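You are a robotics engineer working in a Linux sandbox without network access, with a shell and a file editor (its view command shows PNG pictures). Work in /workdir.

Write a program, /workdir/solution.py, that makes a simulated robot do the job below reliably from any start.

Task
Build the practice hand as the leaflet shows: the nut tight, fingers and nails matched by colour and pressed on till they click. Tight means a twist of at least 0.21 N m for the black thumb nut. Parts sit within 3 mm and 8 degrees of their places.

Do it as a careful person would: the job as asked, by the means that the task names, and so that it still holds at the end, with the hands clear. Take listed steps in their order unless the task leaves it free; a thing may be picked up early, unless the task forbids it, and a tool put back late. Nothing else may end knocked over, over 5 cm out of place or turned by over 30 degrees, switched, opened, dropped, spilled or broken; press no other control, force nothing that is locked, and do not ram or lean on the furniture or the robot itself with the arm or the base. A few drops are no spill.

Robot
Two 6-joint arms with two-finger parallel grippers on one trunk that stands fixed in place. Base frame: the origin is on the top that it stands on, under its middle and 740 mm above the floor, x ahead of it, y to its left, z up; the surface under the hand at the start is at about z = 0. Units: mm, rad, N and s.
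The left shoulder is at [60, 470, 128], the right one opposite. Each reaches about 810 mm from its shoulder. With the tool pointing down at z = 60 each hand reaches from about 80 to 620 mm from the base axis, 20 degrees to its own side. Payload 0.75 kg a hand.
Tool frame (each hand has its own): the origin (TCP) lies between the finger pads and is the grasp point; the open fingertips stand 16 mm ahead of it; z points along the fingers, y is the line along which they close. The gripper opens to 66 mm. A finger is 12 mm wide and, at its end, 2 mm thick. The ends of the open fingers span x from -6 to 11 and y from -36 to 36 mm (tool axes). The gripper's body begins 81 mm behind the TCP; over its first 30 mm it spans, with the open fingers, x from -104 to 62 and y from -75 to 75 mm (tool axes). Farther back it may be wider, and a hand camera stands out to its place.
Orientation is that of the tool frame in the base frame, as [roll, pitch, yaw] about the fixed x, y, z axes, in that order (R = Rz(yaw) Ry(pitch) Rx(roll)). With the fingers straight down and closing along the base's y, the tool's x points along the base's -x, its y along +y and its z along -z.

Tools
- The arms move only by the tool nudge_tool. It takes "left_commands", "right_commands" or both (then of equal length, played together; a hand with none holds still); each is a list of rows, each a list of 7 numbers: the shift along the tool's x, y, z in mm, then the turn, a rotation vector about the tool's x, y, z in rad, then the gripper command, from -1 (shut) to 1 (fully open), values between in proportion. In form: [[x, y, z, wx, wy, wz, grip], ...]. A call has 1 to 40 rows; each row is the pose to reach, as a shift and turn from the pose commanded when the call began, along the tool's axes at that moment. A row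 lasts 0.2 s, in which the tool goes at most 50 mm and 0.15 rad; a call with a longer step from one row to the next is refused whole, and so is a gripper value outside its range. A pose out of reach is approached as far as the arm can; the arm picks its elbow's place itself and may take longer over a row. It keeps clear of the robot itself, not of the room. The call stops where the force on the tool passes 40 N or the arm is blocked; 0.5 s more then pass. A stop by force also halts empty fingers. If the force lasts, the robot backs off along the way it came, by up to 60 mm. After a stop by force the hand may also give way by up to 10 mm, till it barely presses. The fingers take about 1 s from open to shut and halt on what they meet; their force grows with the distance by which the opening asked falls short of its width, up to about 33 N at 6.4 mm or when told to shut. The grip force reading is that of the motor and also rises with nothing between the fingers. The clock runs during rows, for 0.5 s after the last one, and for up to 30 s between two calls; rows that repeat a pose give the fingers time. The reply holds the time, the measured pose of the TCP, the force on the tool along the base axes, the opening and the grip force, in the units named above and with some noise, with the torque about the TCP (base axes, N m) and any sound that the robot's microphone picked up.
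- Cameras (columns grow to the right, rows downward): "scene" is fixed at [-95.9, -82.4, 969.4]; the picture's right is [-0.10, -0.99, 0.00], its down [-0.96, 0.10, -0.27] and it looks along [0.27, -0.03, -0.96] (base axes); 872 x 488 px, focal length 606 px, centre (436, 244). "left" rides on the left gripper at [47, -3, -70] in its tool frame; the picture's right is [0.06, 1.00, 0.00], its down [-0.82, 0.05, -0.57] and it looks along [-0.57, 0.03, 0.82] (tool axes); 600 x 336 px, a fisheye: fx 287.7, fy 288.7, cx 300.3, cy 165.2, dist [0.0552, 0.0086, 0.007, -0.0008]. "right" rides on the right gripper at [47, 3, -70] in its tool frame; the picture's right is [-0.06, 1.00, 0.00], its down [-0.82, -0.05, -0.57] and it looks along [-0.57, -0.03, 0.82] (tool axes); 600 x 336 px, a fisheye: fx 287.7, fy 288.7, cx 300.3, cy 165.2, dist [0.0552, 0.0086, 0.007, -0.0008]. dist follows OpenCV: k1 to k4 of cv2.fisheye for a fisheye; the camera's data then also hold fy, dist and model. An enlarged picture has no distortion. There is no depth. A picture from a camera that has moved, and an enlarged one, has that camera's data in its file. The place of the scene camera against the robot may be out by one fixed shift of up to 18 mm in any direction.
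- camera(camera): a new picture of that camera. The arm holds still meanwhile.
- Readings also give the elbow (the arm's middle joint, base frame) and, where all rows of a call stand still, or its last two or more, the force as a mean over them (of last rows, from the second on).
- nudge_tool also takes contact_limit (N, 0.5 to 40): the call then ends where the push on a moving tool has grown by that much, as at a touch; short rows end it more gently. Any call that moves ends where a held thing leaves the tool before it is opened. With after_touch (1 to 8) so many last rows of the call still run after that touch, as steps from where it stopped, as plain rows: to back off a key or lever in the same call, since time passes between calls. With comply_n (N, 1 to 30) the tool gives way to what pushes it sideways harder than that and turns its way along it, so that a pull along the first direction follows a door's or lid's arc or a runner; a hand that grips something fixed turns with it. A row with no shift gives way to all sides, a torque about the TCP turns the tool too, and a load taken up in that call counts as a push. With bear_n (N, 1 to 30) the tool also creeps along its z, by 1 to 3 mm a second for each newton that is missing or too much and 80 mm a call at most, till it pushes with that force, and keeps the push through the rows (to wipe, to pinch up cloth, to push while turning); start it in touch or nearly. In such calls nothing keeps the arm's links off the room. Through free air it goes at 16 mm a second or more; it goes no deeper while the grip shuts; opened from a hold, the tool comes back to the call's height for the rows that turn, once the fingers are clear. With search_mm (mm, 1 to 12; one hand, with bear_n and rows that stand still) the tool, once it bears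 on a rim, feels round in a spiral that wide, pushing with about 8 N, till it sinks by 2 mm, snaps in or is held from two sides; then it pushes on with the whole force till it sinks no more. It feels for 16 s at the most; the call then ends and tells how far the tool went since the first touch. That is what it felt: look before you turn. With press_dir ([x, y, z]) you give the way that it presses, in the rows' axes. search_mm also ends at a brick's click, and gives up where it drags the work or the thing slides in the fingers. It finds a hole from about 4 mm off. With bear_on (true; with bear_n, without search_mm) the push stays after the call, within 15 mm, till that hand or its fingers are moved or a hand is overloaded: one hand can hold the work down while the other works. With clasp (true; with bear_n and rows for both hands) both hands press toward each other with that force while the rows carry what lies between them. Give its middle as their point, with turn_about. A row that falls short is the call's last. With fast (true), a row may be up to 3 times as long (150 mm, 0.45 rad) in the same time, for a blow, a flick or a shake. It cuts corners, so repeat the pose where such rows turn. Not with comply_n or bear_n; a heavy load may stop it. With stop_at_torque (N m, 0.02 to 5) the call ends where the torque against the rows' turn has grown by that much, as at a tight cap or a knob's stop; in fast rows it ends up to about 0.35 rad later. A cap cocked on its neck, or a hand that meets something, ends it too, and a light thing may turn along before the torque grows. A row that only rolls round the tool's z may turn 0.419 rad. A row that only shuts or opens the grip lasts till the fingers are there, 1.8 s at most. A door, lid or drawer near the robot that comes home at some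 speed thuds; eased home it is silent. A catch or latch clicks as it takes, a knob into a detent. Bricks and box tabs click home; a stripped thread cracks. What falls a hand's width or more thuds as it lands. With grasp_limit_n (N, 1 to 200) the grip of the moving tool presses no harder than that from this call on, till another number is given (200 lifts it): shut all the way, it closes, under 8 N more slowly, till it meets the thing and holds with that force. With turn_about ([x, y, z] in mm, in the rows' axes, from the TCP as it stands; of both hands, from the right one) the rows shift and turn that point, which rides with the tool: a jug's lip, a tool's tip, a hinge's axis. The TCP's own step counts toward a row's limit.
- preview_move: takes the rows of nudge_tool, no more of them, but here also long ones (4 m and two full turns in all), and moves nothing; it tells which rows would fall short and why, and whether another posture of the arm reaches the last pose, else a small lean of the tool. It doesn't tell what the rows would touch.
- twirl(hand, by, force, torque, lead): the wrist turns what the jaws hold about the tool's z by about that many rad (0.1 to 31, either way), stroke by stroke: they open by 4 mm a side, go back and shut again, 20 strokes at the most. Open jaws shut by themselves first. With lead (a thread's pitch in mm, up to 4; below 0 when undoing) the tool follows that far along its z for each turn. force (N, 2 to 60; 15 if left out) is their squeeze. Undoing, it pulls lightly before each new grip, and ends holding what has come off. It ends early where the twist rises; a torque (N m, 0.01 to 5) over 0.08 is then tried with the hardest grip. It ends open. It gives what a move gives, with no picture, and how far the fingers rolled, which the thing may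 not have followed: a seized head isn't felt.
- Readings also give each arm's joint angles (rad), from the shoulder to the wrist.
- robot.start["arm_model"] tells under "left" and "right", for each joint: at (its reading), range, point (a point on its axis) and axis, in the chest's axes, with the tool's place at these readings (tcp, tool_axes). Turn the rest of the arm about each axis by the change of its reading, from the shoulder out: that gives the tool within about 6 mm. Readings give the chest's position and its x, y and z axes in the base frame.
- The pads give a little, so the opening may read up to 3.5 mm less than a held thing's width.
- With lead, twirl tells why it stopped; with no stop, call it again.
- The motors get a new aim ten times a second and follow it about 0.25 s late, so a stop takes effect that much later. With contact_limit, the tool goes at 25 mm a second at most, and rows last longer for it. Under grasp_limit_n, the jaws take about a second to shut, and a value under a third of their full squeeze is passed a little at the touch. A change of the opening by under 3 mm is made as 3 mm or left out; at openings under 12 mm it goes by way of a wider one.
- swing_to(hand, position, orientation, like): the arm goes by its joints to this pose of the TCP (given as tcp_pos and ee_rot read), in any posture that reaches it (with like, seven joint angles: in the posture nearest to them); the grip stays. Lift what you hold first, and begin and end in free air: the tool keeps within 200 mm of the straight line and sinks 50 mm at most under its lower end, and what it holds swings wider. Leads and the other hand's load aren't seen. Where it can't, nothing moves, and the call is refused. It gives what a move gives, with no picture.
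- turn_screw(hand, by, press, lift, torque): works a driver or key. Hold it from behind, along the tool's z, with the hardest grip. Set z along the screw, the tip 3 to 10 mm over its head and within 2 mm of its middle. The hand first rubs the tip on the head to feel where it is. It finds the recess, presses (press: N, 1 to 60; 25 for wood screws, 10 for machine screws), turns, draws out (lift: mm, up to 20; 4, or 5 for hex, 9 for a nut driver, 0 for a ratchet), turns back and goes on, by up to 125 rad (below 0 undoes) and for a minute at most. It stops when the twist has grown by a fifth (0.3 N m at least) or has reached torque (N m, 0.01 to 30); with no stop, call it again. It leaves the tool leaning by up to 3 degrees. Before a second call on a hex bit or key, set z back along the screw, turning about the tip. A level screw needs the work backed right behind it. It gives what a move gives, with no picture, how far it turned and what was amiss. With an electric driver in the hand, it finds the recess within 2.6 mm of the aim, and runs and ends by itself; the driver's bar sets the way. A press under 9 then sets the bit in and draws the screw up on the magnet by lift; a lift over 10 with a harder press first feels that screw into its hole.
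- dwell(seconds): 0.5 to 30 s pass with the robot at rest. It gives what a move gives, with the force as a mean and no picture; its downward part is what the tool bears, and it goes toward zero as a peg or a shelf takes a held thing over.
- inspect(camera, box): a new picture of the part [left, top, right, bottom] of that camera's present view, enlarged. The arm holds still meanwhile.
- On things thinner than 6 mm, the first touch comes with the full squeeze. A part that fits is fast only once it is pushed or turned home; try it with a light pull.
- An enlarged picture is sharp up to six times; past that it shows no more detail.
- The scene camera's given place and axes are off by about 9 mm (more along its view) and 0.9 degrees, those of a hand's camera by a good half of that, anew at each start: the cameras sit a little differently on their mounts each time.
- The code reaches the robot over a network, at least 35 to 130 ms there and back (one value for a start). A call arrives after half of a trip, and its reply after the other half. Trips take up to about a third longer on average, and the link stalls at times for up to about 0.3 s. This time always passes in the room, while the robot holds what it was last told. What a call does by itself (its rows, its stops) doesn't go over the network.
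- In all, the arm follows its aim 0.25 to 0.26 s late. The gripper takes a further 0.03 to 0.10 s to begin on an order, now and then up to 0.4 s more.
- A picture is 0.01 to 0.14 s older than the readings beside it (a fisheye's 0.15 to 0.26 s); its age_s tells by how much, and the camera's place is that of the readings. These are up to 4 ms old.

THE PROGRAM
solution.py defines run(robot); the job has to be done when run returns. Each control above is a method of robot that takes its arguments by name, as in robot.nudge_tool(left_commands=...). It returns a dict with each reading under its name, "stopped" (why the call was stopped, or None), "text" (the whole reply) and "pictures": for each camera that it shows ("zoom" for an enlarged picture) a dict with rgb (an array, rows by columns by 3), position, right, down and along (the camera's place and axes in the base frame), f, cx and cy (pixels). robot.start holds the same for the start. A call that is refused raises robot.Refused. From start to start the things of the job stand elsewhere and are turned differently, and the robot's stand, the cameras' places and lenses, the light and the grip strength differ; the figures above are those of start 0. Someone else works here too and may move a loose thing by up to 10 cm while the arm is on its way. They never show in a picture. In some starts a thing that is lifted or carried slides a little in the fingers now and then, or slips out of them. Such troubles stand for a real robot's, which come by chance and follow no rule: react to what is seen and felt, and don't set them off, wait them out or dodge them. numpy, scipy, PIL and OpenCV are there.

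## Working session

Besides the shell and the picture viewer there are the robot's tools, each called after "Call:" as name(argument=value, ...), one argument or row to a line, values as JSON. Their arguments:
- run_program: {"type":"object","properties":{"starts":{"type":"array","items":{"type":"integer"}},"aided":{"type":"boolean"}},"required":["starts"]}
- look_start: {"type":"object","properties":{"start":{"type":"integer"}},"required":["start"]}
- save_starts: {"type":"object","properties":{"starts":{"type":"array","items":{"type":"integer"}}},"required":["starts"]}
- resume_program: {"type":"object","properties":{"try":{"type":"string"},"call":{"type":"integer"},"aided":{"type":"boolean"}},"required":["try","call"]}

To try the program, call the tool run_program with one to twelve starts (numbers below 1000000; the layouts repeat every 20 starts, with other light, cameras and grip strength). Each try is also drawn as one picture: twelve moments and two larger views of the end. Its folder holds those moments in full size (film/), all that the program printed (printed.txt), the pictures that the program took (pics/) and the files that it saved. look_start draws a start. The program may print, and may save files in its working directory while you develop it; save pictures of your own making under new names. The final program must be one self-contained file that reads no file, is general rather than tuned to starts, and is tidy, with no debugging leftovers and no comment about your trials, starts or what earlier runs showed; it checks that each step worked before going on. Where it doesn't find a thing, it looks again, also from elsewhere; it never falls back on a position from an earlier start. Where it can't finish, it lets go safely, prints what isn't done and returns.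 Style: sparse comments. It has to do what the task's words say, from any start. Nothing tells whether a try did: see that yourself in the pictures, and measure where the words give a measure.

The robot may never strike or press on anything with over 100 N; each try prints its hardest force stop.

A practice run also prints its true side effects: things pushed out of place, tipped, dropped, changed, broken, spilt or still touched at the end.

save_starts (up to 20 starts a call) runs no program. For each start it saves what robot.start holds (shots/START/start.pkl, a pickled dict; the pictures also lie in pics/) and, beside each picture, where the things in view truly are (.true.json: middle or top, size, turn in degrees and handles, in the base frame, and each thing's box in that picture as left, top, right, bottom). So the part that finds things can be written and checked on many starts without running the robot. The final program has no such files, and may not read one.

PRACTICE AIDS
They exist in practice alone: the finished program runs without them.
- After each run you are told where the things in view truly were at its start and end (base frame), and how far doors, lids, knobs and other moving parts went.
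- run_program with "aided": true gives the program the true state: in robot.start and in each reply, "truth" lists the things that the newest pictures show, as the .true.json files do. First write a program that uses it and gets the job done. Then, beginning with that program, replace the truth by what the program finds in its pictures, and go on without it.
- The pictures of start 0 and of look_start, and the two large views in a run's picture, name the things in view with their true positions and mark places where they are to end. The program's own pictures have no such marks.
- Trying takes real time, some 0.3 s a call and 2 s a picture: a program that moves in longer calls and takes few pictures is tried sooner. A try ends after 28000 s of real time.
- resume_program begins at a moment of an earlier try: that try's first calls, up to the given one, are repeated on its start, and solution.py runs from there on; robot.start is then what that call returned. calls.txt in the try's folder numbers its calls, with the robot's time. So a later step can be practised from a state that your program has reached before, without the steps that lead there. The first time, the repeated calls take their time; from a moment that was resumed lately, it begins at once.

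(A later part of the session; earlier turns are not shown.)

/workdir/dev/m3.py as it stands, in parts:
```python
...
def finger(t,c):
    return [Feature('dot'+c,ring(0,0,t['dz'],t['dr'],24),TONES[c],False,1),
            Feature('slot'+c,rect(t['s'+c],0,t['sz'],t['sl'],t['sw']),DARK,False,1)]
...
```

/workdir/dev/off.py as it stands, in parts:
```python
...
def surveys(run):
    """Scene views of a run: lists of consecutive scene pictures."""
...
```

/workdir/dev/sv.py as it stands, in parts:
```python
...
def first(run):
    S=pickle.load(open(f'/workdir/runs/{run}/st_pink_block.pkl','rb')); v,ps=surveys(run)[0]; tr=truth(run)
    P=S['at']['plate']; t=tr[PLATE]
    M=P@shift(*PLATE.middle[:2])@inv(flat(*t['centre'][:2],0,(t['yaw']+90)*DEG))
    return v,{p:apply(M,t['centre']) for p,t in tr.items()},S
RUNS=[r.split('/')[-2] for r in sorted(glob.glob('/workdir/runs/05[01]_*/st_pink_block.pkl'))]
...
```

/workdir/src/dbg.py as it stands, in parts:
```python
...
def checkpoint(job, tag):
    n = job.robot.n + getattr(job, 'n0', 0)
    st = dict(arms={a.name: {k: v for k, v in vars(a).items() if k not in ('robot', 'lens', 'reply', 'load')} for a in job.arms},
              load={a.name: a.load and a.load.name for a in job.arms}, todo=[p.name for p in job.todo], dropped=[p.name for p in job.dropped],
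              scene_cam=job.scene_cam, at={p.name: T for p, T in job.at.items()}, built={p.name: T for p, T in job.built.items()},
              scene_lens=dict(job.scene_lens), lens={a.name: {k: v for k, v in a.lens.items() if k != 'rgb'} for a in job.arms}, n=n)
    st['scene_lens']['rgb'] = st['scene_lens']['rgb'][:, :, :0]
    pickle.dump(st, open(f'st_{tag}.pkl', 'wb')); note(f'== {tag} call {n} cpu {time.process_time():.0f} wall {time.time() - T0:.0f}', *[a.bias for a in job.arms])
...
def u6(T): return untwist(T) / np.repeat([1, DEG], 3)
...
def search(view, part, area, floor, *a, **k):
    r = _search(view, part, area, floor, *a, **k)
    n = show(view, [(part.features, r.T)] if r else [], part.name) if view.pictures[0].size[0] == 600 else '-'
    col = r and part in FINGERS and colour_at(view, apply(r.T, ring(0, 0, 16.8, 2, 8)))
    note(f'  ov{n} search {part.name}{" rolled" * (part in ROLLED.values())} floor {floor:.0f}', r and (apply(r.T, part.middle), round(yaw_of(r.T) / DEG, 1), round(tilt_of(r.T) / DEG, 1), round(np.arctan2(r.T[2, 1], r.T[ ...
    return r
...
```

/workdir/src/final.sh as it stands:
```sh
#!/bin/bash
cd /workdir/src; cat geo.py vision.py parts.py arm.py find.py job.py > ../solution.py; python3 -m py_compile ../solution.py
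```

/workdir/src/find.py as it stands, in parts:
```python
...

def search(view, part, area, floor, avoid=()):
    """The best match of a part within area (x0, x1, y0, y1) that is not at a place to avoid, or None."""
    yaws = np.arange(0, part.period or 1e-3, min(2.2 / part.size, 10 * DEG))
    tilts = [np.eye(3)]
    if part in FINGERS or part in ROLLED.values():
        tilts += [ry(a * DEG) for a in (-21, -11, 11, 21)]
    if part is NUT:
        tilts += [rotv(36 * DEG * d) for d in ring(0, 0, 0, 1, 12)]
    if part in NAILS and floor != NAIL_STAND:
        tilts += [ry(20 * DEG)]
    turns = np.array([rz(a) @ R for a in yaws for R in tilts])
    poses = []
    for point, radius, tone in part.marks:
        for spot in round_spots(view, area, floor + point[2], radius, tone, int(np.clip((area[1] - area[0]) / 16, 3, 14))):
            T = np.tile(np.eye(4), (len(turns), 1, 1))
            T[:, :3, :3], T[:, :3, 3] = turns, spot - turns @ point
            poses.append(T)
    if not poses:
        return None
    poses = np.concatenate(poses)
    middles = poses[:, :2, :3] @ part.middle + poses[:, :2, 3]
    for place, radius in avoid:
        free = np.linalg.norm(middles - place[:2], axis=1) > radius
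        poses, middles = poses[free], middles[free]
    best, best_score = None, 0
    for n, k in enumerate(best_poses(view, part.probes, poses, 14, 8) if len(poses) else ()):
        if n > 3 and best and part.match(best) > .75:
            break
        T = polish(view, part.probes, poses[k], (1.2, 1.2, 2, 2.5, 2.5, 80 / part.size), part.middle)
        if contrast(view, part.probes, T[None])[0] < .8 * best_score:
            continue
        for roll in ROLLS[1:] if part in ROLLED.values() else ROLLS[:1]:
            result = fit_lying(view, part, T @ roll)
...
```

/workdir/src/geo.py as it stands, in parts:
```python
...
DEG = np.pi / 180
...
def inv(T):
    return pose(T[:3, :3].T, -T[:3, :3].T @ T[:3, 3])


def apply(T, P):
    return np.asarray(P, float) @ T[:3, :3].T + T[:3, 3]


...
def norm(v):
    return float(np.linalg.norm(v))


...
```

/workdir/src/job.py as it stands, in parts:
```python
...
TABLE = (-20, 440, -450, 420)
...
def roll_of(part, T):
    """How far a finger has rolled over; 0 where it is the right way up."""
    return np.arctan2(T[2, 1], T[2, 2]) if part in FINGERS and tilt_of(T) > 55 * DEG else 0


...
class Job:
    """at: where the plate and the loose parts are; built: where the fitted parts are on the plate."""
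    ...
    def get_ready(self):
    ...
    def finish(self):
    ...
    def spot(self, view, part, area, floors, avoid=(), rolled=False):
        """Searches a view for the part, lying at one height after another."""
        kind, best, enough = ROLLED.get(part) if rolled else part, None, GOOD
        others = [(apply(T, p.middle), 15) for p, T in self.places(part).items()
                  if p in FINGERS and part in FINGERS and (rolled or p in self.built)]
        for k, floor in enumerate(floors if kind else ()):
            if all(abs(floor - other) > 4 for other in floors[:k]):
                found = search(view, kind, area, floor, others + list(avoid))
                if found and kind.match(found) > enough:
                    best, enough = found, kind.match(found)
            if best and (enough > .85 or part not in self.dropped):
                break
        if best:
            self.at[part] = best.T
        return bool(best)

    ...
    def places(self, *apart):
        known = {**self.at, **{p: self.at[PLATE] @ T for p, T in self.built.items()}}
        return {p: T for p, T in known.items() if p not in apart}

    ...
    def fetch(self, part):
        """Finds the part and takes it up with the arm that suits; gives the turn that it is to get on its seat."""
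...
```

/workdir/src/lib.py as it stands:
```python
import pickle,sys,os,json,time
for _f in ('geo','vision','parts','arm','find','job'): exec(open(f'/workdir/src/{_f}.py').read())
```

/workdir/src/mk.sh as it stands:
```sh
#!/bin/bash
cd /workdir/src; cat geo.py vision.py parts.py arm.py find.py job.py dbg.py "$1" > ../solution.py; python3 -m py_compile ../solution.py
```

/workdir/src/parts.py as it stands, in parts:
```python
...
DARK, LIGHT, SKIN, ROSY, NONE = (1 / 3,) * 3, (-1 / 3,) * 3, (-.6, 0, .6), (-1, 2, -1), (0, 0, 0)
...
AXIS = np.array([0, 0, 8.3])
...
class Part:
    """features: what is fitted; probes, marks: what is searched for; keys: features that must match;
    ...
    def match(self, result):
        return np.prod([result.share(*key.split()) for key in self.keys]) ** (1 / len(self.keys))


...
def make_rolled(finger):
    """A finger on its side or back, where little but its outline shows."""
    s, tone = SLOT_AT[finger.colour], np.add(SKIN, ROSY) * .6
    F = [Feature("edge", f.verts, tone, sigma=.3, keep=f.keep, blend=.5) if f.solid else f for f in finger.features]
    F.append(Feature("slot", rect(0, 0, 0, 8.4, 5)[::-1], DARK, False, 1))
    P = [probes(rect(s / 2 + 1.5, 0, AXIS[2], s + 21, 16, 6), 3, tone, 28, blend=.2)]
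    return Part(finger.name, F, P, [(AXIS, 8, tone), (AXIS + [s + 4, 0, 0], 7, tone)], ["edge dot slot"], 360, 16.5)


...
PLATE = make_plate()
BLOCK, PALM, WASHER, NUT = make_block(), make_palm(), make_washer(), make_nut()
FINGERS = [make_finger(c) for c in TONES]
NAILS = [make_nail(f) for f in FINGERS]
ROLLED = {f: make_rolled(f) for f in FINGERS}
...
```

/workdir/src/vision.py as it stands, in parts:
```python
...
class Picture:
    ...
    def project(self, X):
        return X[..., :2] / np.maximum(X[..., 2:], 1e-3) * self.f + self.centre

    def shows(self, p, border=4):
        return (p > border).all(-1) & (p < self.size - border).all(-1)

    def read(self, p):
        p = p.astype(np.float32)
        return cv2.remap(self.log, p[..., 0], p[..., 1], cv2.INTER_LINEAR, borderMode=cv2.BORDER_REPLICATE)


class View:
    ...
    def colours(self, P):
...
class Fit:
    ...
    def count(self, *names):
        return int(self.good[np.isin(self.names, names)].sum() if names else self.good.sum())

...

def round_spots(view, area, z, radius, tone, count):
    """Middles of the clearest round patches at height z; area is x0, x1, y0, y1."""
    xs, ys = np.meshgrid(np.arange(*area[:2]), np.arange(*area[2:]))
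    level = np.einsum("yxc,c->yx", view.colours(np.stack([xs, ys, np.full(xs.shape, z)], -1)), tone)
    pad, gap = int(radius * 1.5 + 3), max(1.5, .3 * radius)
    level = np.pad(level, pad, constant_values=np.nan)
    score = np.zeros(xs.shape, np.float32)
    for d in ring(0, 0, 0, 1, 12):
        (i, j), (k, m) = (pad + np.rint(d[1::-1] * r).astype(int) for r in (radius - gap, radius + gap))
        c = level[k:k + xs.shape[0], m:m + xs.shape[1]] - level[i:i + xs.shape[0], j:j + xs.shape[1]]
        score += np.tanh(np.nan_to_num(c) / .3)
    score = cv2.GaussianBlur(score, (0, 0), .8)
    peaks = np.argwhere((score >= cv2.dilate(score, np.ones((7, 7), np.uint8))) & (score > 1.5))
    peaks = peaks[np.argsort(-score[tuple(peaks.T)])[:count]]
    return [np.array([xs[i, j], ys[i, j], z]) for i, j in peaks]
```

```bash
cd /workdir/src; cat dbg.py; cat ../dev/rl1.py ../dev/sv.py; ls ../dev
```

```text
import pickle, time, os, traceback
class Rec:
    def __init__(s, robot):
        s.r, s.start, s.Refused, s.log, s.n = robot, robot.start, robot.Refused, [], 0
        s.log.append(('start', {}, {k: v for k, v in robot.start.items() if k != 'pictures'}))
        s.log[0][2]['pictures'] = {k: {a: b for a, b in p.items() if a != 'rgb'} for k, p in robot.start['pictures'].items()}
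        s.pics = 0; REC[:] = [s]
    def __getattr__(s, name):
        def call(**k):
            s.n += 1
            try: r = getattr(s.r, name)(**k)
            except s.Refused as e:
                note('REFUSED', s.n, name, str(e)[:200]); s.log.append((name, k, str(e))); raise
            o = {a: b for a, b in r.items() if a != 'pictures'}
            if r.get('pictures'):
                s.pics += 1
                o['pictures'] = {a: dict({c: d for c, d in p.items() if c != 'rgb'}, n=s.pics) for a, p in r['pictures'].items()}
            s.log.append((name, k, o))
            if r.get('stopped'): note('STOP', s.n, name, r['stopped'][:110])
            odd = [l for l in r['text'].split('\n') if name not in ('inspect', 'camera') and not 'every row' in l and not l.startswith(('t:', 'left_', 'right_', 'chest')) and 'joints allow' not in l and not l.startswith(('stops so far', 'stopped in row'))]
            if odd: note('  #', s.n, name, ' / '.join(odd)[:400])
            return r
        return call
    def save(s): pickle.dump(s.log, open('log.pkl', 'wb'))
REC, T0 = [], time.time()
np.set_printoptions(precision=2, suppress=True, linewidth=200, legacy='1.25')
ALL = [PLATE] + ORDER; BY = {p.name: p for p in ALL}
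def checkpoint(job, tag):
    n = job.robot.n + getattr(job, 'n0', 0)
    st = dict(arms={a.name: {k: v for k, v in vars(a).items() if k not in ('robot', 'lens', 'reply', 'load')} for a in job.arms},
              load={a.name: a.load and a.load.name for a in job.arms}, todo=[p.name for p in job.todo], dropped=[p.name for p in job.dropped],
              scene_cam=job.scene_cam, at={p.name: T for p, T in job.at.items()}, built={p.name: T for p, T in job.built.items()},
              scene_lens=dict(job.scene_lens), lens={a.name: {k: v for k, v in a.lens.items() if k != 'rgb'} for a in job.arms}, n=n)
    st['scene_lens']['rgb'] = st['scene_lens']['rgb'][:, :, :0]
    pickle.dump(st, open(f'st_{tag}.pkl', 'wb')); note(f'== {tag} call {n} cpu {time.process_time():.0f} wall {time.time() - T0:.0f}', *[a.bias for a in job.arms])
def restore(robot, path):
    st = pickle.load(open(path, 'rb'))
    robot.start = dict(robot.start, pictures=dict(st['lens'], scene=st['scene_lens']))
    for a in st['arms']:
        if a + '_tcp_pos' not in robot.start:
            robot.start.update({k: v for k, v in robot.r.dwell(seconds=.5).items() if k != 'pictures'}); robot.n += 1
    job = Job(robot); job.n0 = st['n']; job.scene_cam = st['scene_cam']
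    for a in job.arms: vars(a).update(st['arms'][a.name]); a.load = BY.get(st.get('load', {}).get(a.name))
    job.at = {BY[k]: v for k, v in st['at'].items()}; job.built = {BY[k]: v for k, v in st['built'].items()}
    job.todo = [BY[k] for k in st['todo']] if 'todo' in st else [p for p in ORDER if p not in job.built]
    job.dropped = {BY[k] for k in st.get('dropped', ())}
    return job
VIEWS = [0]
def show(view, things, tag):
    ims = []
    for pic in view.pictures[:3]:
        im = np.ascontiguousarray(np.clip(np.exp(pic.log) - 12, 0, 255).astype(np.uint8))
        for feats, T in things:
            S = sample_edges(view, feats, T, .4); p = pic.project(apply(inv(view.cam) @ T, S[:, :3]))
            for q in p[pic.shows(p, 0)]: cv2.circle(im, (int(q[0] * 16), int(q[1] * 16)), 16, (0, 255, 255), -1, cv2.LINE_AA, 4)
        ims.append(im)
    VIEWS[0] += 1; os.makedirs('ov', exist_ok=True)
    cv2.imwrite(f'ov/{VIEWS[0]:03d}_{tag.replace(" ", "_")}.jpg', np.hstack(ims)[:, :, ::-1], [1, 80]); return VIEWS[0]
def u6(T): return untwist(T) / np.repeat([1, DEG], 3)
def note(*a): print(*a, file=open('notes.txt', 'a'))
_refind, _search = refind, search
def refind(view, feats, T, sigma, pivot=(0, 0, 0), *a, **k):
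    r = _refind(view, feats, T, sigma, pivot, *a, **k)
    name = next((p.name for p in ALL + list(ROLLED.values()) if p.features is feats), 'asm'); n = show(view, [(feats, r.T)], name)
    note(f'  ov{n} {name} {r.share():.2f} d', u6(inv(T @ shift(*pivot)) @ r.T @ shift(*pivot)), ' '.join(f'{x} {r.count(x)}/{(r.names == x).sum()}' for x in dict.fromkeys(r.names)))
    return r
def search(view, part, area, floor, *a, **k):
    r = _search(view, part, area, floor, *a, **k)
    n = show(view, [(part.features, r.T)] if r else [], part.name) if view.pictures[0].size[0] == 600 else '-'
    col = r and part in FINGERS and colour_at(view, apply(r.T, ring(0, 0, 16.8, 2, 8)))
    note(f'  ov{n} search {part.name}{" rolled" * (part in ROLLED.values())} floor {floor:.0f}', r and (apply(r.T, part.middle), round(yaw_of(r.T) / DEG, 1), round(tilt_of(r.T) / DEG, 1), round(np.arctan2(r.T[2, 1], r.T[2, 2]) / DEG), round(part.match(r), 2), col))
    return r
def spy(cls, name, after, before=None):
    f = getattr(cls, name) if cls else globals()[name]
    def g(*a, **k):
        n = REC[0].n
        if before: before(*a, **k)
        try: r = f(*a, **k)
        except Exception as e:
            if name in ('fetch', 'insert', 'measure_parent', 'get_ready', 'build'): note('EXC', name, repr(e), 'call', REC[0].n, 'tips', [x.tip for x in a[0].arms])
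            if name in ('get_ready', 'build') and not isinstance(e, Trouble): print(traceback.format_exc()[-900:])
            raise
        if after: after(r, REC[0].n - n, *a, **k)
        return r
    setattr(cls, name, g) if cls else globals().update({name: g})
spy(Arm, 'settle', lambda ok, n, s, T, point=TIP, *a, **k: note('  settle', ok, n, np.array(s.miss(T, point)), logr(s.tool[:3, :3] @ T[:3, :3].T) / DEG, (s.slack * 1000).round().astype(int).tolist()))
spy(Arm, 'sink', lambda ok, n, s, *a, **k: note('    sink', s.tip, s.force, s.width))
spy(Job, 'lower', lambda r, n, s, arm, *a: note('  lower', round(r, 1), arm.force))
spy(Job, 'fetch', lambda r, n, s, part: note('picked', part.name, s.busy.name, 'width', s.busy.width, 'tip in part', apply(inv(s.busy.held), TIP), 'tilt', round(tilt_of(DOWN @ s.busy.held) / DEG, 1), 'camera x', round(inv(s.busy.held)[0, 0], 2)))
spy(Job, 'pick', lambda r, n, s, arm, part, grip: (not r or roll_of(part, s.at[part])) and note('pick', r, part.name, arm.width, 'roll', roll_of(part, s.at[part]) / DEG, 'tool tilt', tilt_of(arm.tool @ DOWN) / DEG))
spy(Job, 'roll_over', lambda r, n, s, arm, part: note('rolled', part.name, u6(inv(s.at[PLATE]) @ s.at[part])))
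spy(Job, 'measure_hand', lambda r, n, s: note('hand roots', r[0], 'nails', r[1]))
spy(Job, 'straighten', None, lambda s: checkpoint(s, 'straighten'))
spy(Job, 'descend', lambda r, n, s, arm, T: note('  descend', np.array(arm.miss(T))))
spy(Job, 'offset', lambda r, n, s, arm, part, *a: note('offset', part.name, r is not None and r / np.repeat([1, DEG], 3), 'clicked', arm.clicked))
spy(Job, 'press', lambda r, n, s, part, place, f: note('pressed', part.name, r, 'place', (s.at[PLATE] @ place)[:3, 3]))
spy(Arm, 'push', lambda ok, n, s, d, *a: note('    push', round(d, 1), s.tip, s.force, s.width))
spy(Job, 'plug', lambda r, n, s, arm, seat, point, home, *a: note('plug', r, u6(inv(s.at[PLATE] @ home) @ arm.tool @ arm.held)))
spy(Job, 'plug', None, lambda s, arm, seat, point, home, *a: CUR.update(seat=seat, point=point, R=(s.at[PLATE] @ home)[:3, :3]))
CUR = {}
spy(Arm, 'creep', lambda ok, n, s, d: CUR and s.load and s.load.colour and note('  touch', CUR['R'].T @ (apply(s.tool, CUR['point']) - apply(CUR['seat'], CUR['point'])), s.force[2]))
spy(Job, 'grip_nut', lambda r, n, s, arm, o: note('  nut', u6(s.built[NUT])[2:5], arm.width, s.at[PLATE][:2, 3]))
spy(Job, 'tighten', lambda r, n, s, arm, f: note('tighten', r, 'friction', f, np.array([l[2]['right_torque'][2] for l in REC[0].log[-n:]])))
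spy(Job, 'put_on', None, lambda s, part: checkpoint(s, part.name.replace(' ', '_')))
spy(Job, 'choose_grip', lambda r, n, s, arm, part: r[0] > -3 and note('  grip', arm.name, round(r[0], 2), u6(r[1])[:3], round(tilt_of(r[1] @ DOWN) / DEG), r[2]))
spy(Job, 'screw_down', None, lambda s, arm: checkpoint(s, 'screw'))
spy(Job, 'finish', None, lambda s: checkpoint(s, 'end'))
spy(Job, 'find_plate', lambda r, n, s: note('plate', u6(s.at[PLATE])))
spy(Job, 'put_back', None, lambda s, arm: arm.load and note('put_back', arm.load.name, u6(arm.grasp @ arm.held)))
spy(None, 'calibrate_joints', lambda r, n, arm, *a: note('  calibrated', arm.name, round(r, 1), arm.offset / DEG, arm.mount[:3, 3]))
for _n in ('insert', 'measure_parent', 'get_ready', 'build'): spy(Job, _n, None)
_run = run
def run(robot):
    robot = Rec(robot)
    try: globals().get('test', _run)(robot)
    finally: robot.save()
exec(open('/workdir/dev/sv.py').read().split("if __name__")[0])
for run in ('050_start16','051_start1','051_start2','051_start8','051_start11','051_start14'):
    v,tr,S=first(run)
    for f in FINGERS if run=='050_start16' else FINGERS[2:3]:
        t0=time.time(); K=ROLLED[f]
        r=search(v,K,TABLE,8,[(tr[p],15) for p in FINGERS if p in tr and not (run=='050_start16' and p is FINGERS[2])])
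        print(run,f.name,tr.get(f),r and (apply(r.T,f.middle),round(roll_of(f,r.T)/DEG),round(np.arctan2(r.T[1,0],r.T[0,0])/DEG),round(K.match(r),2)),round(time.time()-t0,1))
import sys,time
exec(open('/workdir/dev/off.py').read())
NAMES={'pink wrist block':BLOCK,'practice palm':PALM,'wrist washer':WASHER,'black thumb nut':NUT,'practice thumb':FINGERS[0],'index finger':FINGERS[1],'middle finger':FINGERS[2],'ring finger':FINGERS[3],'little finger':FINGERS[4],'black trainer plate':PLATE}
NAMES.update({c+' false nail':n for c,n in zip(TONES,NAILS)})
def truth(run):
    s=int(run.split('start')[1])%20
    return {NAMES[t['name']]:t for t in json.load(open(f'/workdir/shots/{s}/pics/000_scene.true.json'))['things'] if t['name'] in NAMES}
def first(run):
    S=pickle.load(open(f'/workdir/runs/{run}/st_pink_block.pkl','rb')); v,ps=surveys(run)[0]; tr=truth(run)
    P=S['at']['plate']; t=tr[PLATE]
    M=P@shift(*PLATE.middle[:2])@inv(flat(*t['centre'][:2],0,(t['yaw']+90)*DEG))
    return v,{p:apply(M,t['centre']) for p,t in tr.items()},S
RUNS=[r.split('/')[-2] for r in sorted(glob.glob('/workdir/runs/05[01]_*/st_pink_block.pkl'))]
if __name__=='__main__':
    for run in RUNS:
        v,tr,S=first(run); out=[]
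        for name in sys.argv[1:]:
            p=BY[name]; t0=time.time(); r=search(v,p,(-20,440,-450,420),floor_of(p))
            e=r and p in tr and norm((apply(r.T,p.middle)-tr[p])[:2])
            out.append(f'{name}: '+(f'{p.match(r):.2f} err {e:.0f} '+' '.join(f'{r.share(k):.2f}' for k in p.keys) if r else 'None')+f' ({time.time()-t0:.1f}s)')
        print(run,' | '.join(out),flush=True)
G2.pkl
T1.pkl
T2.pkl
T3.pkl
T4.pkl
T5.pkl
T7.pkl
an1.py
an2.py
an3.py
an4.py
an5.py
base.py
bias.py
blk1.py
bp.py
cal1.py
cal2.py
cal3.py
cal4.py
cal5.py
cal6.py
cal7.py
cam.py
cams.pkl
core.py
devtools.py
e1.py
e2.py
f1.py
g1.py
g2.py
id1.py
id2.py
k1.py
k2.py
k3.py
kin.py
ledge.py
lf.py
lg.py
m1.py
m2.py
m3.py
m4.py
m5.py
m6.py
m7.py
n1.py
n2.py
nl.py
nut1.py
nut2.py
off.py
ov.py
plot.py
pv.py
pyaw.py
r1.py
r2.py
rl.py
rl1.py
s1.py
s2.py
s3.py
s4.py
s5.py
side.py
sv.py
t1.py
t2.py
t3.py
t4.py
top.py
trace.py
```

```bash
cd /workdir; cat dev/off.py; cat dev/rl.py | head -40; ls runs/050_start16 runs/050_start16/pics | head -40; cat shots/16/pics/000_scene.true.json | python3 -c "
import json,sys
for t in json.load(sys.stdin)['things']: print(t)"
```

```text
import pickle,glob,json,sys
exec(open('/workdir/src/lib.py').read())
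np.set_printoptions(precision=2, suppress=True, linewidth=200)
ALL=[PLATE,BLOCK,PALM,WASHER,NUT]+FINGERS+NAILS; BY={p.name:p for p in ALL}
def u6(T): return untwist(T)/np.repeat([1,DEG],3)
def looks(run, st):
    """Hand-camera views of a run, in order."""
    L=pickle.load(open(f'/workdir/runs/{run}/log.pkl','rb')); S=pickle.load(open(f'/workdir/runs/{st}','rb'))
    files=sorted(f for f in glob.glob(f'/workdir/runs/{run}/pics/*.png') if not f.split('/')[-1].startswith('000'))
    key=lambda p:(p['f'],p['cx'],p['cy'],tuple(p['position'])); files={key(json.load(open(f[:-3]+'json'))):f for f in files}
    out=[]; prev=None; width={'left':66,'right':66}
    for i,(n,k,r) in enumerate(L):
        if isinstance(r,dict):
            for s in width: width[s]=r.get(s+'_width',width[s])
        if n=='inspect' and k['camera']!='scene':
            p=dict(r['pictures']['zoom']); p['rgb']=cv2.imread(files[key(p)])[:,:,::-1]; A=S['arms'][k['camera']]
            if prev!=i-1 or out[-1]['side']!=k['camera']:
                q=inverse(inv(A['shoulder'])@camera_pose(p)@inv(A['given_mount'])); tool=A['base']@forward(q+A['offset'])
                out.append(dict(call=i,pics=[],tool=tool,cam=tool@A['mount'],width=width[k['camera']],side=k['camera']))
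            out[-1]['pics'].append(p); prev=i
    for o in out: o['view']=View([Picture(p) for p in o['pics']],o['cam'],[(jaws(o['width'],None),o['tool'])])
    return out,S
def resid(view,feats,T):
    """Mean outward offset (mm) of the found edges, by feature name."""
    S=sample_edges(view,feats,T,.4); m,st,gr,seen=find_edges(view,S,T,.5)
    e=-((apply(T,S[:,:3])-view.cam[:3,3])*m).sum(1); ok=seen&(st>.06); names=np.array([f.name for f in feats])[S[:,11].astype(int)]
    return {str(n):round(float(np.median(e[ok&(names==n)])),2) for n in dict.fromkeys(names) if (ok&(names==n)).sum()>4}
def surveys(run):
    """Scene views of a run: lists of consecutive scene pictures."""
    L=pickle.load(open(f'/workdir/runs/{run}/log.pkl','rb')); S=pickle.load(open(f'/workdir/runs/{run}/st_end.pkl','rb'))
    files=sorted(f for f in glob.glob(f'/workdir/runs/{run}/pics/*.png') if not f.split('/')[-1].startswith('000'))
    key=lambda p:(p['f'],p['cx'],p['cy'],tuple(p['position'])); F={}
    for f in files: F.setdefault(key(json.load(open(f[:-3]+'json'))),[]).append(f)
    out=[]; prev=None
    for i,(n,k,r) in enumerate(L):
        if n=='inspect' and k['camera']=='scene':
            p=dict(r['pictures']['zoom']); p['file']=F[key(p)].pop(0); p['rgb']=cv2.imread(p['file'])[:,:,::-1]
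            if prev!=i-1: out.append([])
            out[-1].append(p); prev=i
    return [(View([Picture(p) for p in ps],S['scene_cam']),ps) for ps in out if len(ps)==4]
exec(open('/workdir/dev/off.py').read())
S,base,offset,mount,plate=pickle.load(open('/workdir/runs/038_start9/roll.pkl','rb'))
def res(x):
    P=twist(np.r_[x[:3],x[3:6]*.01])@plate; M=twist(np.r_[x[6:8],0,x[8:10]*.01,0])@mount
    out=[]
    for q,c in S:
        E=inv(P@c)@base@forward(q+offset)@M
        E=shift(0,0,-130)@E@shift(0,0,130)
        out+=[E[:3,3]/.15,logr(E[:3,:3])/.002]
    return np.concatenate(out)
r=least_squares(res,np.zeros(10)); print(r.x,np.sqrt(np.diag(np.linalg.inv(r.jac.T@r.jac)))); print(r.fun.reshape(-1,6))
D=twist(np.r_[r.x[6:8],0,r.x[8:10]*.01,0]); print('true tool coords of my tip',apply(D,TIP)); print(mount[:3,3])
runs/050_start16:
calls.txt
film
film.png
log.pkl
notes.txt
ov
pics
printed.txt
solution.py
st_blue_finger.pkl
st_blue_nail.pkl
st_end.pkl
st_green_finger.pkl
st_green_nail.pkl
st_orange_finger.pkl
st_orange_nail.pkl
st_palm.pkl
st_pink_block.pkl
st_pink_finger.pkl
st_pink_nail.pkl
st_screw.pkl
st_thumb_nut.pkl
st_washer.pkl
st_yellow_finger.pkl

runs/050_start16/pics:
000_left.json
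000_left.png
000_right.json
000_right.png
000_scene.json
000_scene.png
006_zoom.json
006_zoom.png
007_zoom.json
007_zoom.png
011_zoom.json
011_zoom.png
013_zoom.json
{'name': 'black trainer plate', 'centre': [233.0, -40.0, 44.0], 'size': [190.0, 235.0, 72.0], 'yaw': -90.0, 'tilt': 0, 'foot_top_z': [8.0, 80.0], 'box': [455, 185, 610, 338]}
{'name': 'pink wrist block', 'centre': [76.0, 157.0, 15.0], 'size': [46.0, 74.0, 20.0], 'yaw': -33.0, 'tilt': 8, 'foot_top_z': [0.0, 31.0], 'box': [427, 366, 481, 407]}
{'name': 'practice palm', 'centre': [277.0, 180.0, 19.0], 'size': [108.0, 149.0, 22.0], 'yaw': -90.0, 'tilt': 0, 'foot_top_z': [8.0, 30.0], 'box': [365, 231, 441, 320]}
{'name': 'wrist washer', 'centre': [235.0, 95.0, 17.0], 'size': [22.0, 22.0, 2.0], 'yaw': -90.0, 'tilt': 0, 'foot_top_z': [16.0, 18.0], 'box': [447, 275, 461, 288]}
{'name': 'black thumb nut', 'centre': [165.0, 95.0, 16.0], 'size': [30.0, 30.0, 15.0], 'yaw': -90.0, 'tilt': 0, 'foot_top_z': [8.0, 23.0], 'box': [461, 310, 480, 330]}
{'name': 'practice thumb', 'centre': [287.0, -197.0, 16.0], 'size': [57.0, 45.0, 16.0], 'yaw': 58.0, 'tilt': 0, 'foot_top_z': [8.0, 25.0], 'box': [585, 192, 618, 211]}
{'name': 'index finger', 'centre': [108.0, -206.0, 16.0], 'size': [44.0, 73.0, 16.0], 'yaw': 158.0, 'tilt': 0, 'foot_top_z': [8.0, 25.0], 'box': [632, 278, 679, 303]}
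{'name': 'middle finger', 'centre': [399.0, -250.0, 9.0], 'size': [28.0, 83.0, 16.0], 'yaw': -98.0, 'tilt': 90, 'foot_top_z': [-10.0, 28.0], 'box': [576, 134, 621, 152]}
{'name': 'ring finger', 'centre': [183.0, -207.0, 16.0], 'size': [26.0, 77.0, 16.0], 'yaw': -8.0, 'tilt': 0, 'foot_top_z': [8.0, 25.0], 'box': [612, 240, 656, 262]}
{'name': 'little finger', 'centre': [235.0, -198.0, 16.0], 'size': [37.0, 59.0, 16.0], 'yaw': -24.0, 'tilt': 0, 'foot_top_z': [8.0, 25.0], 'box': [598, 218, 633, 235]}
{'name': 'blue false nail', 'centre': [184.0, -302.0, 22.0], 'size': [31.0, 25.0, 12.0], 'yaw': 58.0, 'tilt': 0, 'foot_top_z': [16.0, 28.0], 'box': [676, 225, 695, 236]}
{'name': 'green false nail', 'centre': [338.0, -302.0, 22.0], 'size': [23.0, 31.0, 12.0], 'yaw': 24.0, 'tilt': 0, 'foot_top_z': [16.0, 28.0], 'box': [633, 151, 650, 162]}
{'name': 'yellow false nail', 'centre': [235.0, -301.0, 22.0], 'size': [18.0, 31.0, 12.0], 'yaw': 8.0, 'tilt': 0, 'foot_top_z': [16.0, 28.0], 'box': [661, 199, 679, 210]}
{'name': 'orange false nail', 'centre': [288.0, -301.0, 22.0], 'size': [18.0, 31.0, 12.0], 'yaw': -8.0, 'tilt': 0, 'foot_top_z': [16.0, 28.0], 'box': [647, 175, 665, 186]}
{'name': 'pink false nail', 'centre': [132.0, -302.0, 22.0], 'size': [23.0, 31.0, 12.0], 'yaw': -24.0, 'tilt': 0, 'foot_top_z': [16.0, 28.0], 'box': [692, 251, 711, 263]}
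{'name': 'teal face towel', 'centre': [375.0, 419.0, 22.0], 'corners': [[355.0, 314.0, 17.0], [376.0, 307.0, 20.0], [468.0, 492.0, 5.0], [277.0, 532.0, 3.0]], 'top_z': 56.0, 'own_corners': [[468.0, 492.0, 5.0], [379.0, 391.0, 3.0], [439.0, 387.0, 14.0], [277.0, 532.0, 3.0]], 'lies_open': 0.24, 'box': [176, 231, 309, 349]}
```

```bash
cd /workdir; cat > dev/rl2.py <<'EOF'
exec(open('/workdir/dev/sv.py').read().split("if __name__")[0])
run='050_start16'
v,tr,S=first(run)
vs=surveys(run); print(len(vs))
f=FINGERS[2]; print(tr[f], u6(S['at']['plate']))
ps=vs[0][1]
c=tr[f]
for p,pic in zip(ps,[Picture(p) for p in ps]):
    q=pic.project(apply(inv(v.cam),c)[None])[0]; print(q,p['f'],p['rgb'].shape)
    if pic.shows(q[None],20)[0]:
        x,y=q.astype(int); im=p['rgb'][max(y-110,0):y+110,max(x-170,0):x+170][:,:,::-1]
        cv2.imwrite('/workdir/v/a.png',cv2.resize(im,None,fx=3,fy=3,interpolation=cv2.INTER_CUBIC))
EOF
python3 dev/rl2.py; grep -n "yellow finger" runs/050_start16/notes.txt | head -20
```

```text
2
[ 404.25 -264.76    9.  ] [323.11 -54.62   0.     0.     0.    -0.1 ]
[312.6  -80.02] 1368.8 (488, 872, 3)
[ 818.72 -251.92] 1441.2 (488, 872, 3)
[425.28 147.  ] 1619.5 (488, 872, 3)
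[925.17 -13.37] 1447.6 (488, 872, 3)
16:  ov- search yellow finger floor 8 None
267:  ov- search yellow finger floor 8 None
268:  ov82 search yellow finger floor 8 None
269:  ov83 search yellow finger floor 18 None
270:  ov84 search yellow finger floor 54 None
271:  ov85 search yellow finger floor 8 None
272:  ov86 search yellow finger floor 18 None
273:  ov87 search yellow finger floor 54 None
274:  ov88 search yellow finger floor 8 None
275:  ov89 search yellow finger floor 18 None
276:  ov90 search yellow finger floor 54 None
277:  ov91 search yellow finger floor 8 None
278:  ov92 search yellow finger floor 18 None
279:  ov93 search yellow finger floor 54 None
280:  ov94 search yellow finger floor 8 None
281:  ov95 search yellow finger floor 18 None
282:  ov96 search yellow finger floor 54 None
283:  ov97 search yellow finger floor 8 None
284:  ov98 search yellow finger floor 18 None
285:  ov99 search yellow finger floor 54 None
```

View /workdir/v/a.png

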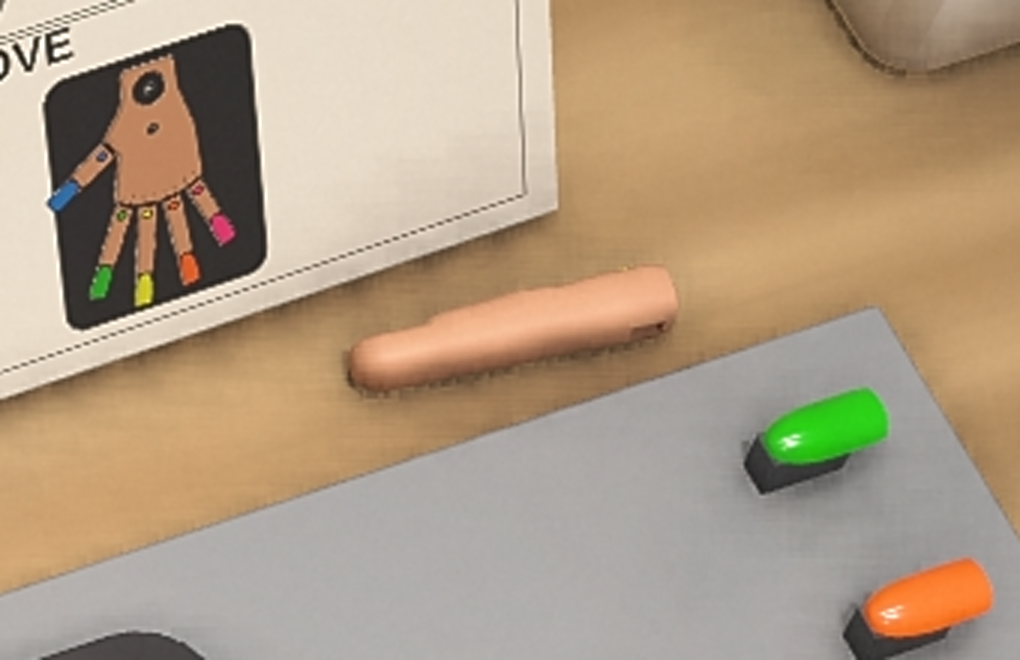

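```bash
cd /workdir; cat > dev/rl3.py <<'EOF'
exec(open('/workdir/dev/sv.py').read().split("if __name__")[0])
run='050_start16'
v,tr,S=first(run)
f=FINGERS[2]; K=ROLLED[f]; c=tr[f]
def rgb(P): return (np.exp(v.colours(np.array(P,float)))-12).round()
for d in (-20,-14,-10,-6,-3,0,3,6,10,14): 
    r=rgb([c+[d,0,0]])[0]; l=np.log(r+12); print(d,r,'skin',(l@SKIN).round(2),'rosy',(l@ROSY).round(2), 'hue', round(np.angle(r@np.exp(2j*np.pi/3*np.arange(3)))/DEG))
print('board',rgb([[330,-240,8]]), 'fingers', [rgb([tr[p]]) for p in FINGERS], 'nails',[rgb([tr[p]+[0,0,4]]) for p in NAILS], 'block', rgb([tr[BLOCK]]), rgb([tr[PALM]]))
for pt,r,tone in K.marks:
    print(np.array(round_spots(v,TABLE,8+pt[2],r,tone,14)))
for floor in (0,8):
    r=search(v,K,(c[0]-60,c[0]+60,c[1]-60,c[1]+60),floor)
    print(floor, r and (apply(r.T,f.middle),round(roll_of(f,r.T)/DEG),round(np.arctan2(r.T[1,0],r.T[0,0])/DEG),round(K.match(r),2)))
EOF
python3 dev/rl3.py
```

```text
-20 [159. 124.  87.] skin -0.33 rosy 0.09 hue 31
-14 [151. 117.  82.] skin -0.33 rosy 0.08 hue 30
-10 [124.  93.  66.] skin -0.33 rosy 0.04 hue 28
-6 [160. 110.  81.] skin -0.37 rosy -0.07 hue 21
-3 [210. 151. 114.] skin -0.34 rosy -0.05 hue 22
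0 [242. 183. 145.] skin -0.29 rosy -0.05 hue 23
3 [246. 189. 151.] skin -0.28 rosy -0.04 hue 23
6 [243. 182. 142.] skin -0.3 rosy -0.04 hue 23
10 [223. 162. 123.] skin -0.33 rosy -0.05 hue 23
14 [164. 130.  91.] skin -0.32 rosy 0.11 hue 32
board [[176. 173. 172.]] fingers [array([[249., 195., 156.]], dtype=float32), array([[254., 208., 171.]], dtype=float32), array([[242., 183., 145.]], dtype=float32), array([[252., 200., 161.]], dtype=float32), array([[250., 196., 157.]], dtype=float32)] nails [array([[ 27., 154., 235.]], dtype=float32), array([[ 43., 209.,  23.]], dtype=float32), array([[251., 250.,  54.]], dtype=float32), array([[254., 132.,  54.]], dtype=float32), array([[253.,  82., 163.]], dtype=float32)] block [[254. 156. 193.]] [[246. 188. 149.]]
[[ 138.  -329.    16.3]
 [ 137.  -312.    16.3]
 [ 295.  -311.    16.3]
 [ 295.  -331.    16.3]
 [ 223.   122.    16.3]
 [ 241.  -191.    16.3]
 [ 139.  -320.    16.3]
 [ 240.  -238.    16.3]
 [  79.   108.    16.3]
 [ 114.   160.    16.3]
 [ 188.  -255.    16.3]
 [ 215.   146.    16.3]
 [ 232.   126.    16.3]
 [ 410.   317.    16.3]]
[[ 138.  -330.    16.3]
 [ 228.   124.    16.3]
 [ 138.  -311.    16.3]
 [ 396.   349.    16.3]
 [ 245.  -198.    16.3]
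 [ 295.  -310.    16.3]
 [ 347.   410.    16.3]
 [  79.   106.    16.3]
 [ 296.  -332.    16.3]
 [ 282.   213.    16.3]
 [ 241.  -239.    16.3]
 [ 115.   160.    16.3]
 [ 423.   326.    16.3]
 [ 219.   197.    16.3]]
0 (array([ 403.22, -261.87,   13.02]), 96, 80, np.float64(0.78))
8 (array([ 403.12, -261.46,   13.89]), 83, 80, np.float64(0.76))
```

```bash
cd /workdir/src; python3 - <<'EOF'
import re
def sub(f,a,b):
    s=open(f).read(); assert s.count(a)==1,(f,a,s.count(a)); open(f,'w').write(s.replace(a,b))
sub('vision.py','''def round_spots(view, area, z, radius, tone, count):
    """Middles of the clearest round patches at height z; area is x0, x1, y0, y1."""''','''def round_spots(view, area, z, radius, tone):
    """Middles of round patches at height z, the clearest first; area is x0, x1, y0, y1."""''')
sub('vision.py','''    peaks = peaks[np.argsort(-score[tuple(peaks.T)])[:count]]
    return [np.array([xs[i, j], ys[i, j], z]) for i, j in peaks]''','''    i, j = peaks[np.argsort(-score[tuple(peaks.T)])].T
    return np.c_[xs[i, j], ys[i, j], np.full(len(i), z)]''')
sub('find.py','''    poses = []
    for point, radius, tone in part.marks:
        for spot in round_spots(view, area, floor + point[2], radius, tone, int(np.clip((area[1] - area[0]) / 16, 3, 14))):
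''','''    poses, most = [], int(np.clip((area[1] - area[0]) / 16, 3, 14))
    for point, radius, tone in part.marks:
        spots = round_spots(view, area, floor + point[2], radius, tone)
        for spot in spots[clear_of(spots, avoid)][:most]:
''')
sub('find.py','''    middles = poses[:, :2, :3] @ part.middle + poses[:, :2, 3]
    for place, radius in avoid:
        free = np.linalg.norm(middles - place[:2], axis=1) > radius
        poses, middles = poses[free], middles[free]
''','''    poses = poses[clear_of(poses[:, :3, :3] @ part.middle + poses[:, :3, 3], avoid)]
''')
sub('find.py','''def search(view, part, area, floor, avoid=()):
    """The best match of a part within area (x0, x1, y0, y1) that is not at a place to avoid, or None."""''','''def footprint(part, T):
    """Discs, as (middle, radius), that cover a part."""
    length, width, _ = np.ptp(part.hull, axis=0) / 2
    return [(apply(T, part.middle + [x, 0, 0]), width + 4) for x in np.linspace(-1, 1, 7) * (length - width)]


def clear_of(P, discs):
    return np.all([np.ones(len(P), bool)] + [np.linalg.norm((P - middle)[:, :2], axis=1) > r for middle, r in discs], 0)


def search(view, part, area, floor, avoid=()):
    """The best match of a part within area (x0, x1, y0, y1) and clear of the discs to avoid, or None."""''')
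sub('job.py','''        others = [(apply(T, p.middle), 15) for p, T in self.places(part).items()
                  if p in FINGERS and part in FINGERS and (rolled or p in self.built)]
''','''        others = [disc for p, T in self.places(part, PLATE).items() for disc in footprint(p, T)
                  if rolled or p in FINGERS and part in FINGERS and p in self.built]
''')
sub('parts.py','''    """A finger on its side or back, where little but its outline shows."""''','''    """A finger on its side or back, where little shows but its outline and the orange hue of its skin."""''')
sub('parts.py','''    return Part(finger.name, F, P, [(AXIS, 8, tone), (AXIS + [s + 4, 0, 0], 7, tone)], ["edge dot slot"], 360, 16.5)''',
'''    return Part(finger.name, F, P, [(AXIS + [x, 0, 0], 7.5, tone) for x in (0, s + 4)], ["edge dot slot"],
                360, 16.5, colour="orange")''')
EOF
cat > ../dev/rl1.py <<'EOF'
exec(open('/workdir/dev/sv.py').read().split("if __name__")[0])
for run in RUNS:
    v,tr,S=first(run)
    for f in FINGERS if run=='050_start16' else FINGERS[2:3]:
        t0=time.time(); K=ROLLED[f]
        av=[d for n,T in S['at'].items() if n!='plate' for d in footprint(BY[n],T)]
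        r=search(v,K,TABLE,8,av)
        print(run,f.name,len(S['at']),r and (apply(r.T,f.middle),round(roll_of(f,r.T)/DEG),round(np.arctan2(r.T[1,0],r.T[0,0])/DEG),round(K.match(r),2)),round(time.time()-t0,1),flush=True)
EOF
cat lib.py; python3 ../dev/rl1.py
```

```text
import pickle,sys,os,json,time
for _f in ('geo','vision','parts','arm','find','job'): exec(open(f'/workdir/src/{_f}.py').read())
050_start0 yellow finger 14 (array([ 445.37, -217.11,    3.13]), 93, 165, np.float64(0.52)) 2.1
050_start10 yellow finger 15 (array([456.03,  -2.76,   4.34]), 175, 7, np.float64(0.47)) 1.9
050_start16 blue finger 14 None 1.8
050_start16 green finger 14 None 2.1
050_start16 yellow finger 14 None 2.2
050_start16 orange finger 14 None 2.1
050_start16 pink finger 14 None 2.0
050_start18 yellow finger 15 None 2.2
050_start2 yellow finger 15 None 2.2
050_start3 yellow finger 15 (array([448.27, -74.05,   4.51]), 177, -18, np.float64(0.52)) 2.1
050_start4 yellow finger 15 (array([ 460.49, -106.1 ,    0.87]), 92, 176, np.float64(0.55)) 2.2
050_start5 yellow finger 15 (array([ 426.82, -201.42,    8.23]), 95, -38, np.float64(0.59)) 2.0
050_start6 yellow finger 14 None 2.1
050_start7 yellow finger 15 (array([ 451.62, -144.96,    8.29]), 90, 159, np.float64(0.46)) 2.0
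050_start8 yellow finger 15 None 1.9
051_start1 yellow finger 13 None 1.8
051_start11 yellow finger 14 None 1.9
051_start12 yellow finger 15 (array([ 452.59, -243.47,    7.78]), 175, -22, np.float64(0.51)) 2.0
051_start13 yellow finger 14 None 2.1
051_start14 yellow finger 14 None 2.1
051_start15 yellow finger 15 (array([ 455.39, -185.34,    3.05]), -83, 151, np.float64(0.48)) 2.0
051_start2 yellow finger 15 None 2.3
051_start3 yellow finger 15 (array([448.35, -74.06,   4.27]), 178, -18, np.float64(0.53)) 2.2
051_start5 yellow finger 14 None 2.1
051_start6 yellow finger 14 None 2.1
051_start7 yellow finger 15 None 2.2
051_start8 yellow finger 15 None 2.0
```

```bash
cd /workdir; cat > dev/rl3.py <<'EOF'
exec(open('/workdir/dev/sv.py').read().split("if __name__")[0])
run='050_start16'
v,tr,S=first(run)
f=FINGERS[2]; K=ROLLED[f]; c=tr[f]
av=[d for n,T in S['at'].items() if n!='plate' for d in footprint(BY[n],T)]
for a,b,l in ((.6,.6,0),(1,.6,0),(1,.6,.5),(2,.6,.5),(2,1,0),(3,1,0),(2,1,.3)):
  for r in (7.5,9):
    tone=a*np.array(ROSY)+b*np.array(SKIN)+l*np.array(LIGHT)
    s=round_spots(v,TABLE,16.3,r,tone); s=s[clear_of(s,av)]
    k=np.flatnonzero((np.abs(s[:,0]-c[0])<12)&(np.abs(s[:,1]-c[1])<45))
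    print(a,b,l,r,len(s),k,s[k][:,:2].tolist())
print(s[:14])
EOF
python3 dev/rl3.py
```

```text
0.6 0.6 0 7.5 48 [19 45 46] [[404.0, -225.0], [401.0, -300.0], [394.0, -296.0]]
0.6 0.6 0 9 49 [18 38] [[404.0, -226.0], [398.0, -298.0]]
1 0.6 0 7.5 58 [13 34 41 53 54 55 56 57] [[404.0, -225.0], [401.0, -300.0], [394.0, -296.0], [397.0, -257.0], [400.0, -239.0], [398.0, -253.0], [395.0, -276.0], [394.0, -280.0]]
1 0.6 0 9 62 [12 29 51 57 58 59 60] [[404.0, -226.0], [398.0, -298.0], [401.0, -241.0], [396.0, -278.0], [397.0, -269.0], [397.0, -262.0], [398.0, -258.0]]
1 0.6 0.5 7.5 343 [ 3 10 25 47 54 56] [[405.0, -228.0], [400.0, -299.0], [405.0, -247.0], [404.0, -270.0], [401.0, -291.0], [402.0, -283.0]]
1 0.6 0.5 9 360 [ 1  4 10 11 12 15] [[405.0, -230.0], [400.0, -297.0], [405.0, -248.0], [400.0, -285.0], [403.0, -268.0], [403.0, -263.0]]
2 0.6 0.5 7.5 406 [ 6  9 30 41 47 65 68 72 76 77] [[405.0, -227.0], [400.0, -299.0], [406.0, -248.0], [405.0, -268.0], [401.0, -291.0], [395.0, -289.0], [395.0, -283.0], [399.0, -258.0], [398.0, -267.0], [398.0, -263.0]]
2 0.6 0.5 9 413 [ 3  5 11 14 15 16] [[405.0, -230.0], [399.0, -298.0], [405.0, -247.0], [400.0, -285.0], [403.0, -268.0], [403.0, -263.0]]
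2 1 0 7.5 108 [10 23 35 50 51 53 54 56 57 80 83 99] [[404.0, -225.0], [400.0, -300.0], [393.0, -295.0], [399.0, -242.0], [394.0, -280.0], [397.0, -257.0], [395.0, -276.0], [396.0, -267.0], [396.0, -262.0], [407.0, -267.0], [404.0, -287.0], [407.0, -249.0]]
2 1 0 9 122 [  8  17  33  49  53  54  56 108] [[404.0, -226.0], [398.0, -298.0], [401.0, -241.0], [395.0, -278.0], [397.0, -269.0], [397.0, -262.0], [397.0, -258.0], [406.0, -267.0]]
3 1 0 7.5 182 [  9  16  32  44  46  47  49  77  83  97 118] [[404.0, -225.0], [400.0, -300.0], [393.0, -296.0], [399.0, -242.0], [394.0, -280.0], [397.0, -253.0], [396.0, -267.0], [407.0, -266.0], [404.0, -287.0], [407.0, -249.0], [405.0, -277.0]]
3 1 0 9 218 [  6  11  33  54  58  59  60 115] [[404.0, -226.0], [398.0, -298.0], [401.0, -241.0], [395.0, -278.0], [396.0, -262.0], [396.0, -268.0], [397.0, -253.0], [406.0, -267.0]]
2 1 0.3 7.5 142 [ 8 11 49 50 54 56 59 60 61 64] [[404.0, -226.0], [400.0, -300.0], [401.0, -242.0], [406.0, -247.0], [406.0, -268.0], [395.0, -281.0], [403.0, -288.0], [397.0, -267.0], [398.0, -257.0], [400.0, -249.0]]
2 1 0.3 9 163 [ 5  9 25 35 36 37 39] [[405.0, -227.0], [399.0, -298.0], [403.0, -245.0], [400.0, -284.0], [402.0, -268.0], [402.0, -264.0], [400.0, -279.0]]
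[[ 223.   122.    16.3]
 [ 390.   324.    16.3]
 [ 398.   349.    16.3]
 [ 380.   352.    16.3]
 [ 347.   407.    16.3]
 [ 405.  -227.    16.3]
 [ 380.   373.    16.3]
 [ 115.   160.    16.3]
 [ 427.   370.    16.3]
 [ 399.  -298.    16.3]
 [ 421.   324.    16.3]
 [ 411.   318.    16.3]
 [ 439.   353.    16.3]
 [ 439.   385.    16.3]]
```

```bash
cd /workdir/src; python3 - <<'EOF'
def sub(f,a,b):
    s=open(f).read(); assert s.count(a)==1,(f,a,s.count(a)); open(f,'w').write(s.replace(a,b))
sub('parts.py','''    return Part(finger.name, F, P, [(AXIS + [x, 0, 0], 7.5, tone) for x in (0, s + 4)], ["edge dot slot"],
                360, 16.5, colour="orange")''','''    ends = [(AXIS + [x, 0, 0], 9, np.dot((1, .6, .5), (ROSY, SKIN, LIGHT))) for x in (0, s + 3)]
    return Part(finger.name, F, P, ends, ["edge dot slot"], 360, 16.5, colour="orange")''')
EOF
python3 ../dev/rl1.py
```

```text
050_start0 yellow finger 14 (array([ 443.85, -218.13,    5.74]), 172, -14, np.float64(0.48)) 2.1
050_start10 yellow finger 15 (array([458.35,  -3.47,  -0.99]), 97, -172, np.float64(0.55)) 2.1
050_start16 blue finger 14 (array([ 403.49, -247.04,   16.09]), 81, 83, np.float64(0.66)) 1.9
050_start16 green finger 14 (array([ 409.61, -262.64,    4.13]), 88, 74, np.float64(0.58)) 2.0
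050_start16 yellow finger 14 (array([ 410.8 , -269.1 ,   -0.79]), 92, 78, np.float64(0.78)) 0.8
050_start16 orange finger 14 (array([ 405.93, -266.75,    9.28]), 73, 76, np.float64(0.77)) 1.7
050_start16 pink finger 14 (array([ 403.29, -248.55,   15.73]), -157, -87, np.float64(0.59)) 1.8
050_start18 yellow finger 15 None 2.0
050_start2 yellow finger 15 None 1.9
050_start3 yellow finger 15 None 1.8
050_start4 yellow finger 15 None 1.8
050_start5 yellow finger 15 (array([ 425.35, -199.46,    8.46]), -165, 142, np.float64(0.49)) 1.7
050_start6 yellow finger 14 (array([ 437.71, -118.18,   -4.39]), 102, -177, np.float64(0.54)) 2.0
050_start7 yellow finger 15 (array([ 453.63, -146.26,    3.62]), -77, 159, np.float64(0.53)) 2.0
050_start8 yellow finger 15 None 2.0
051_start1 yellow finger 13 None 1.9
051_start11 yellow finger 14 None 2.0
051_start12 yellow finger 15 (array([ 455.29, -245.21,    5.82]), 86, -22, np.float64(0.48)) 1.9
051_start13 yellow finger 14 (array([ 456.36, -131.79,   -2.34]), 100, -179, np.float64(0.5)) 1.9
051_start14 yellow finger 14 None 1.8
051_start15 yellow finger 15 (array([ 455.87, -185.32,    6.17]), -89, 151, np.float64(0.49)) 1.7
051_start2 yellow finger 15 None 1.9
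051_start3 yellow finger 15 None 1.8
051_start5 yellow finger 14 (array([  71.89, -178.25,   26.6 ]), -107, 81, np.float64(0.89)) 0.6
051_start6 yellow finger 14 (array([ 436.42, -108.85,    0.54]), -95, 166, np.float64(0.46)) 1.9
051_start7 yellow finger 15 (array([ 454.79, -150.85,   14.8 ]), -90, 139, np.float64(0.51)) 1.9
051_start8 yellow finger 15 None 2.0
```

```bash
cd /workdir/src; cat > t_roll.py <<'EOF'
def test(robot):
    job = Job(robot); job.get_ready()
    job.built[PALM] = PALM.home
    try:
        checkpoint(job, 'ready')
        job.fetch(FINGERS[2])
    except Trouble as t: print(t)
    job.finish()
EOF
./mk.sh t_roll.py
```

```text
(no output)
```

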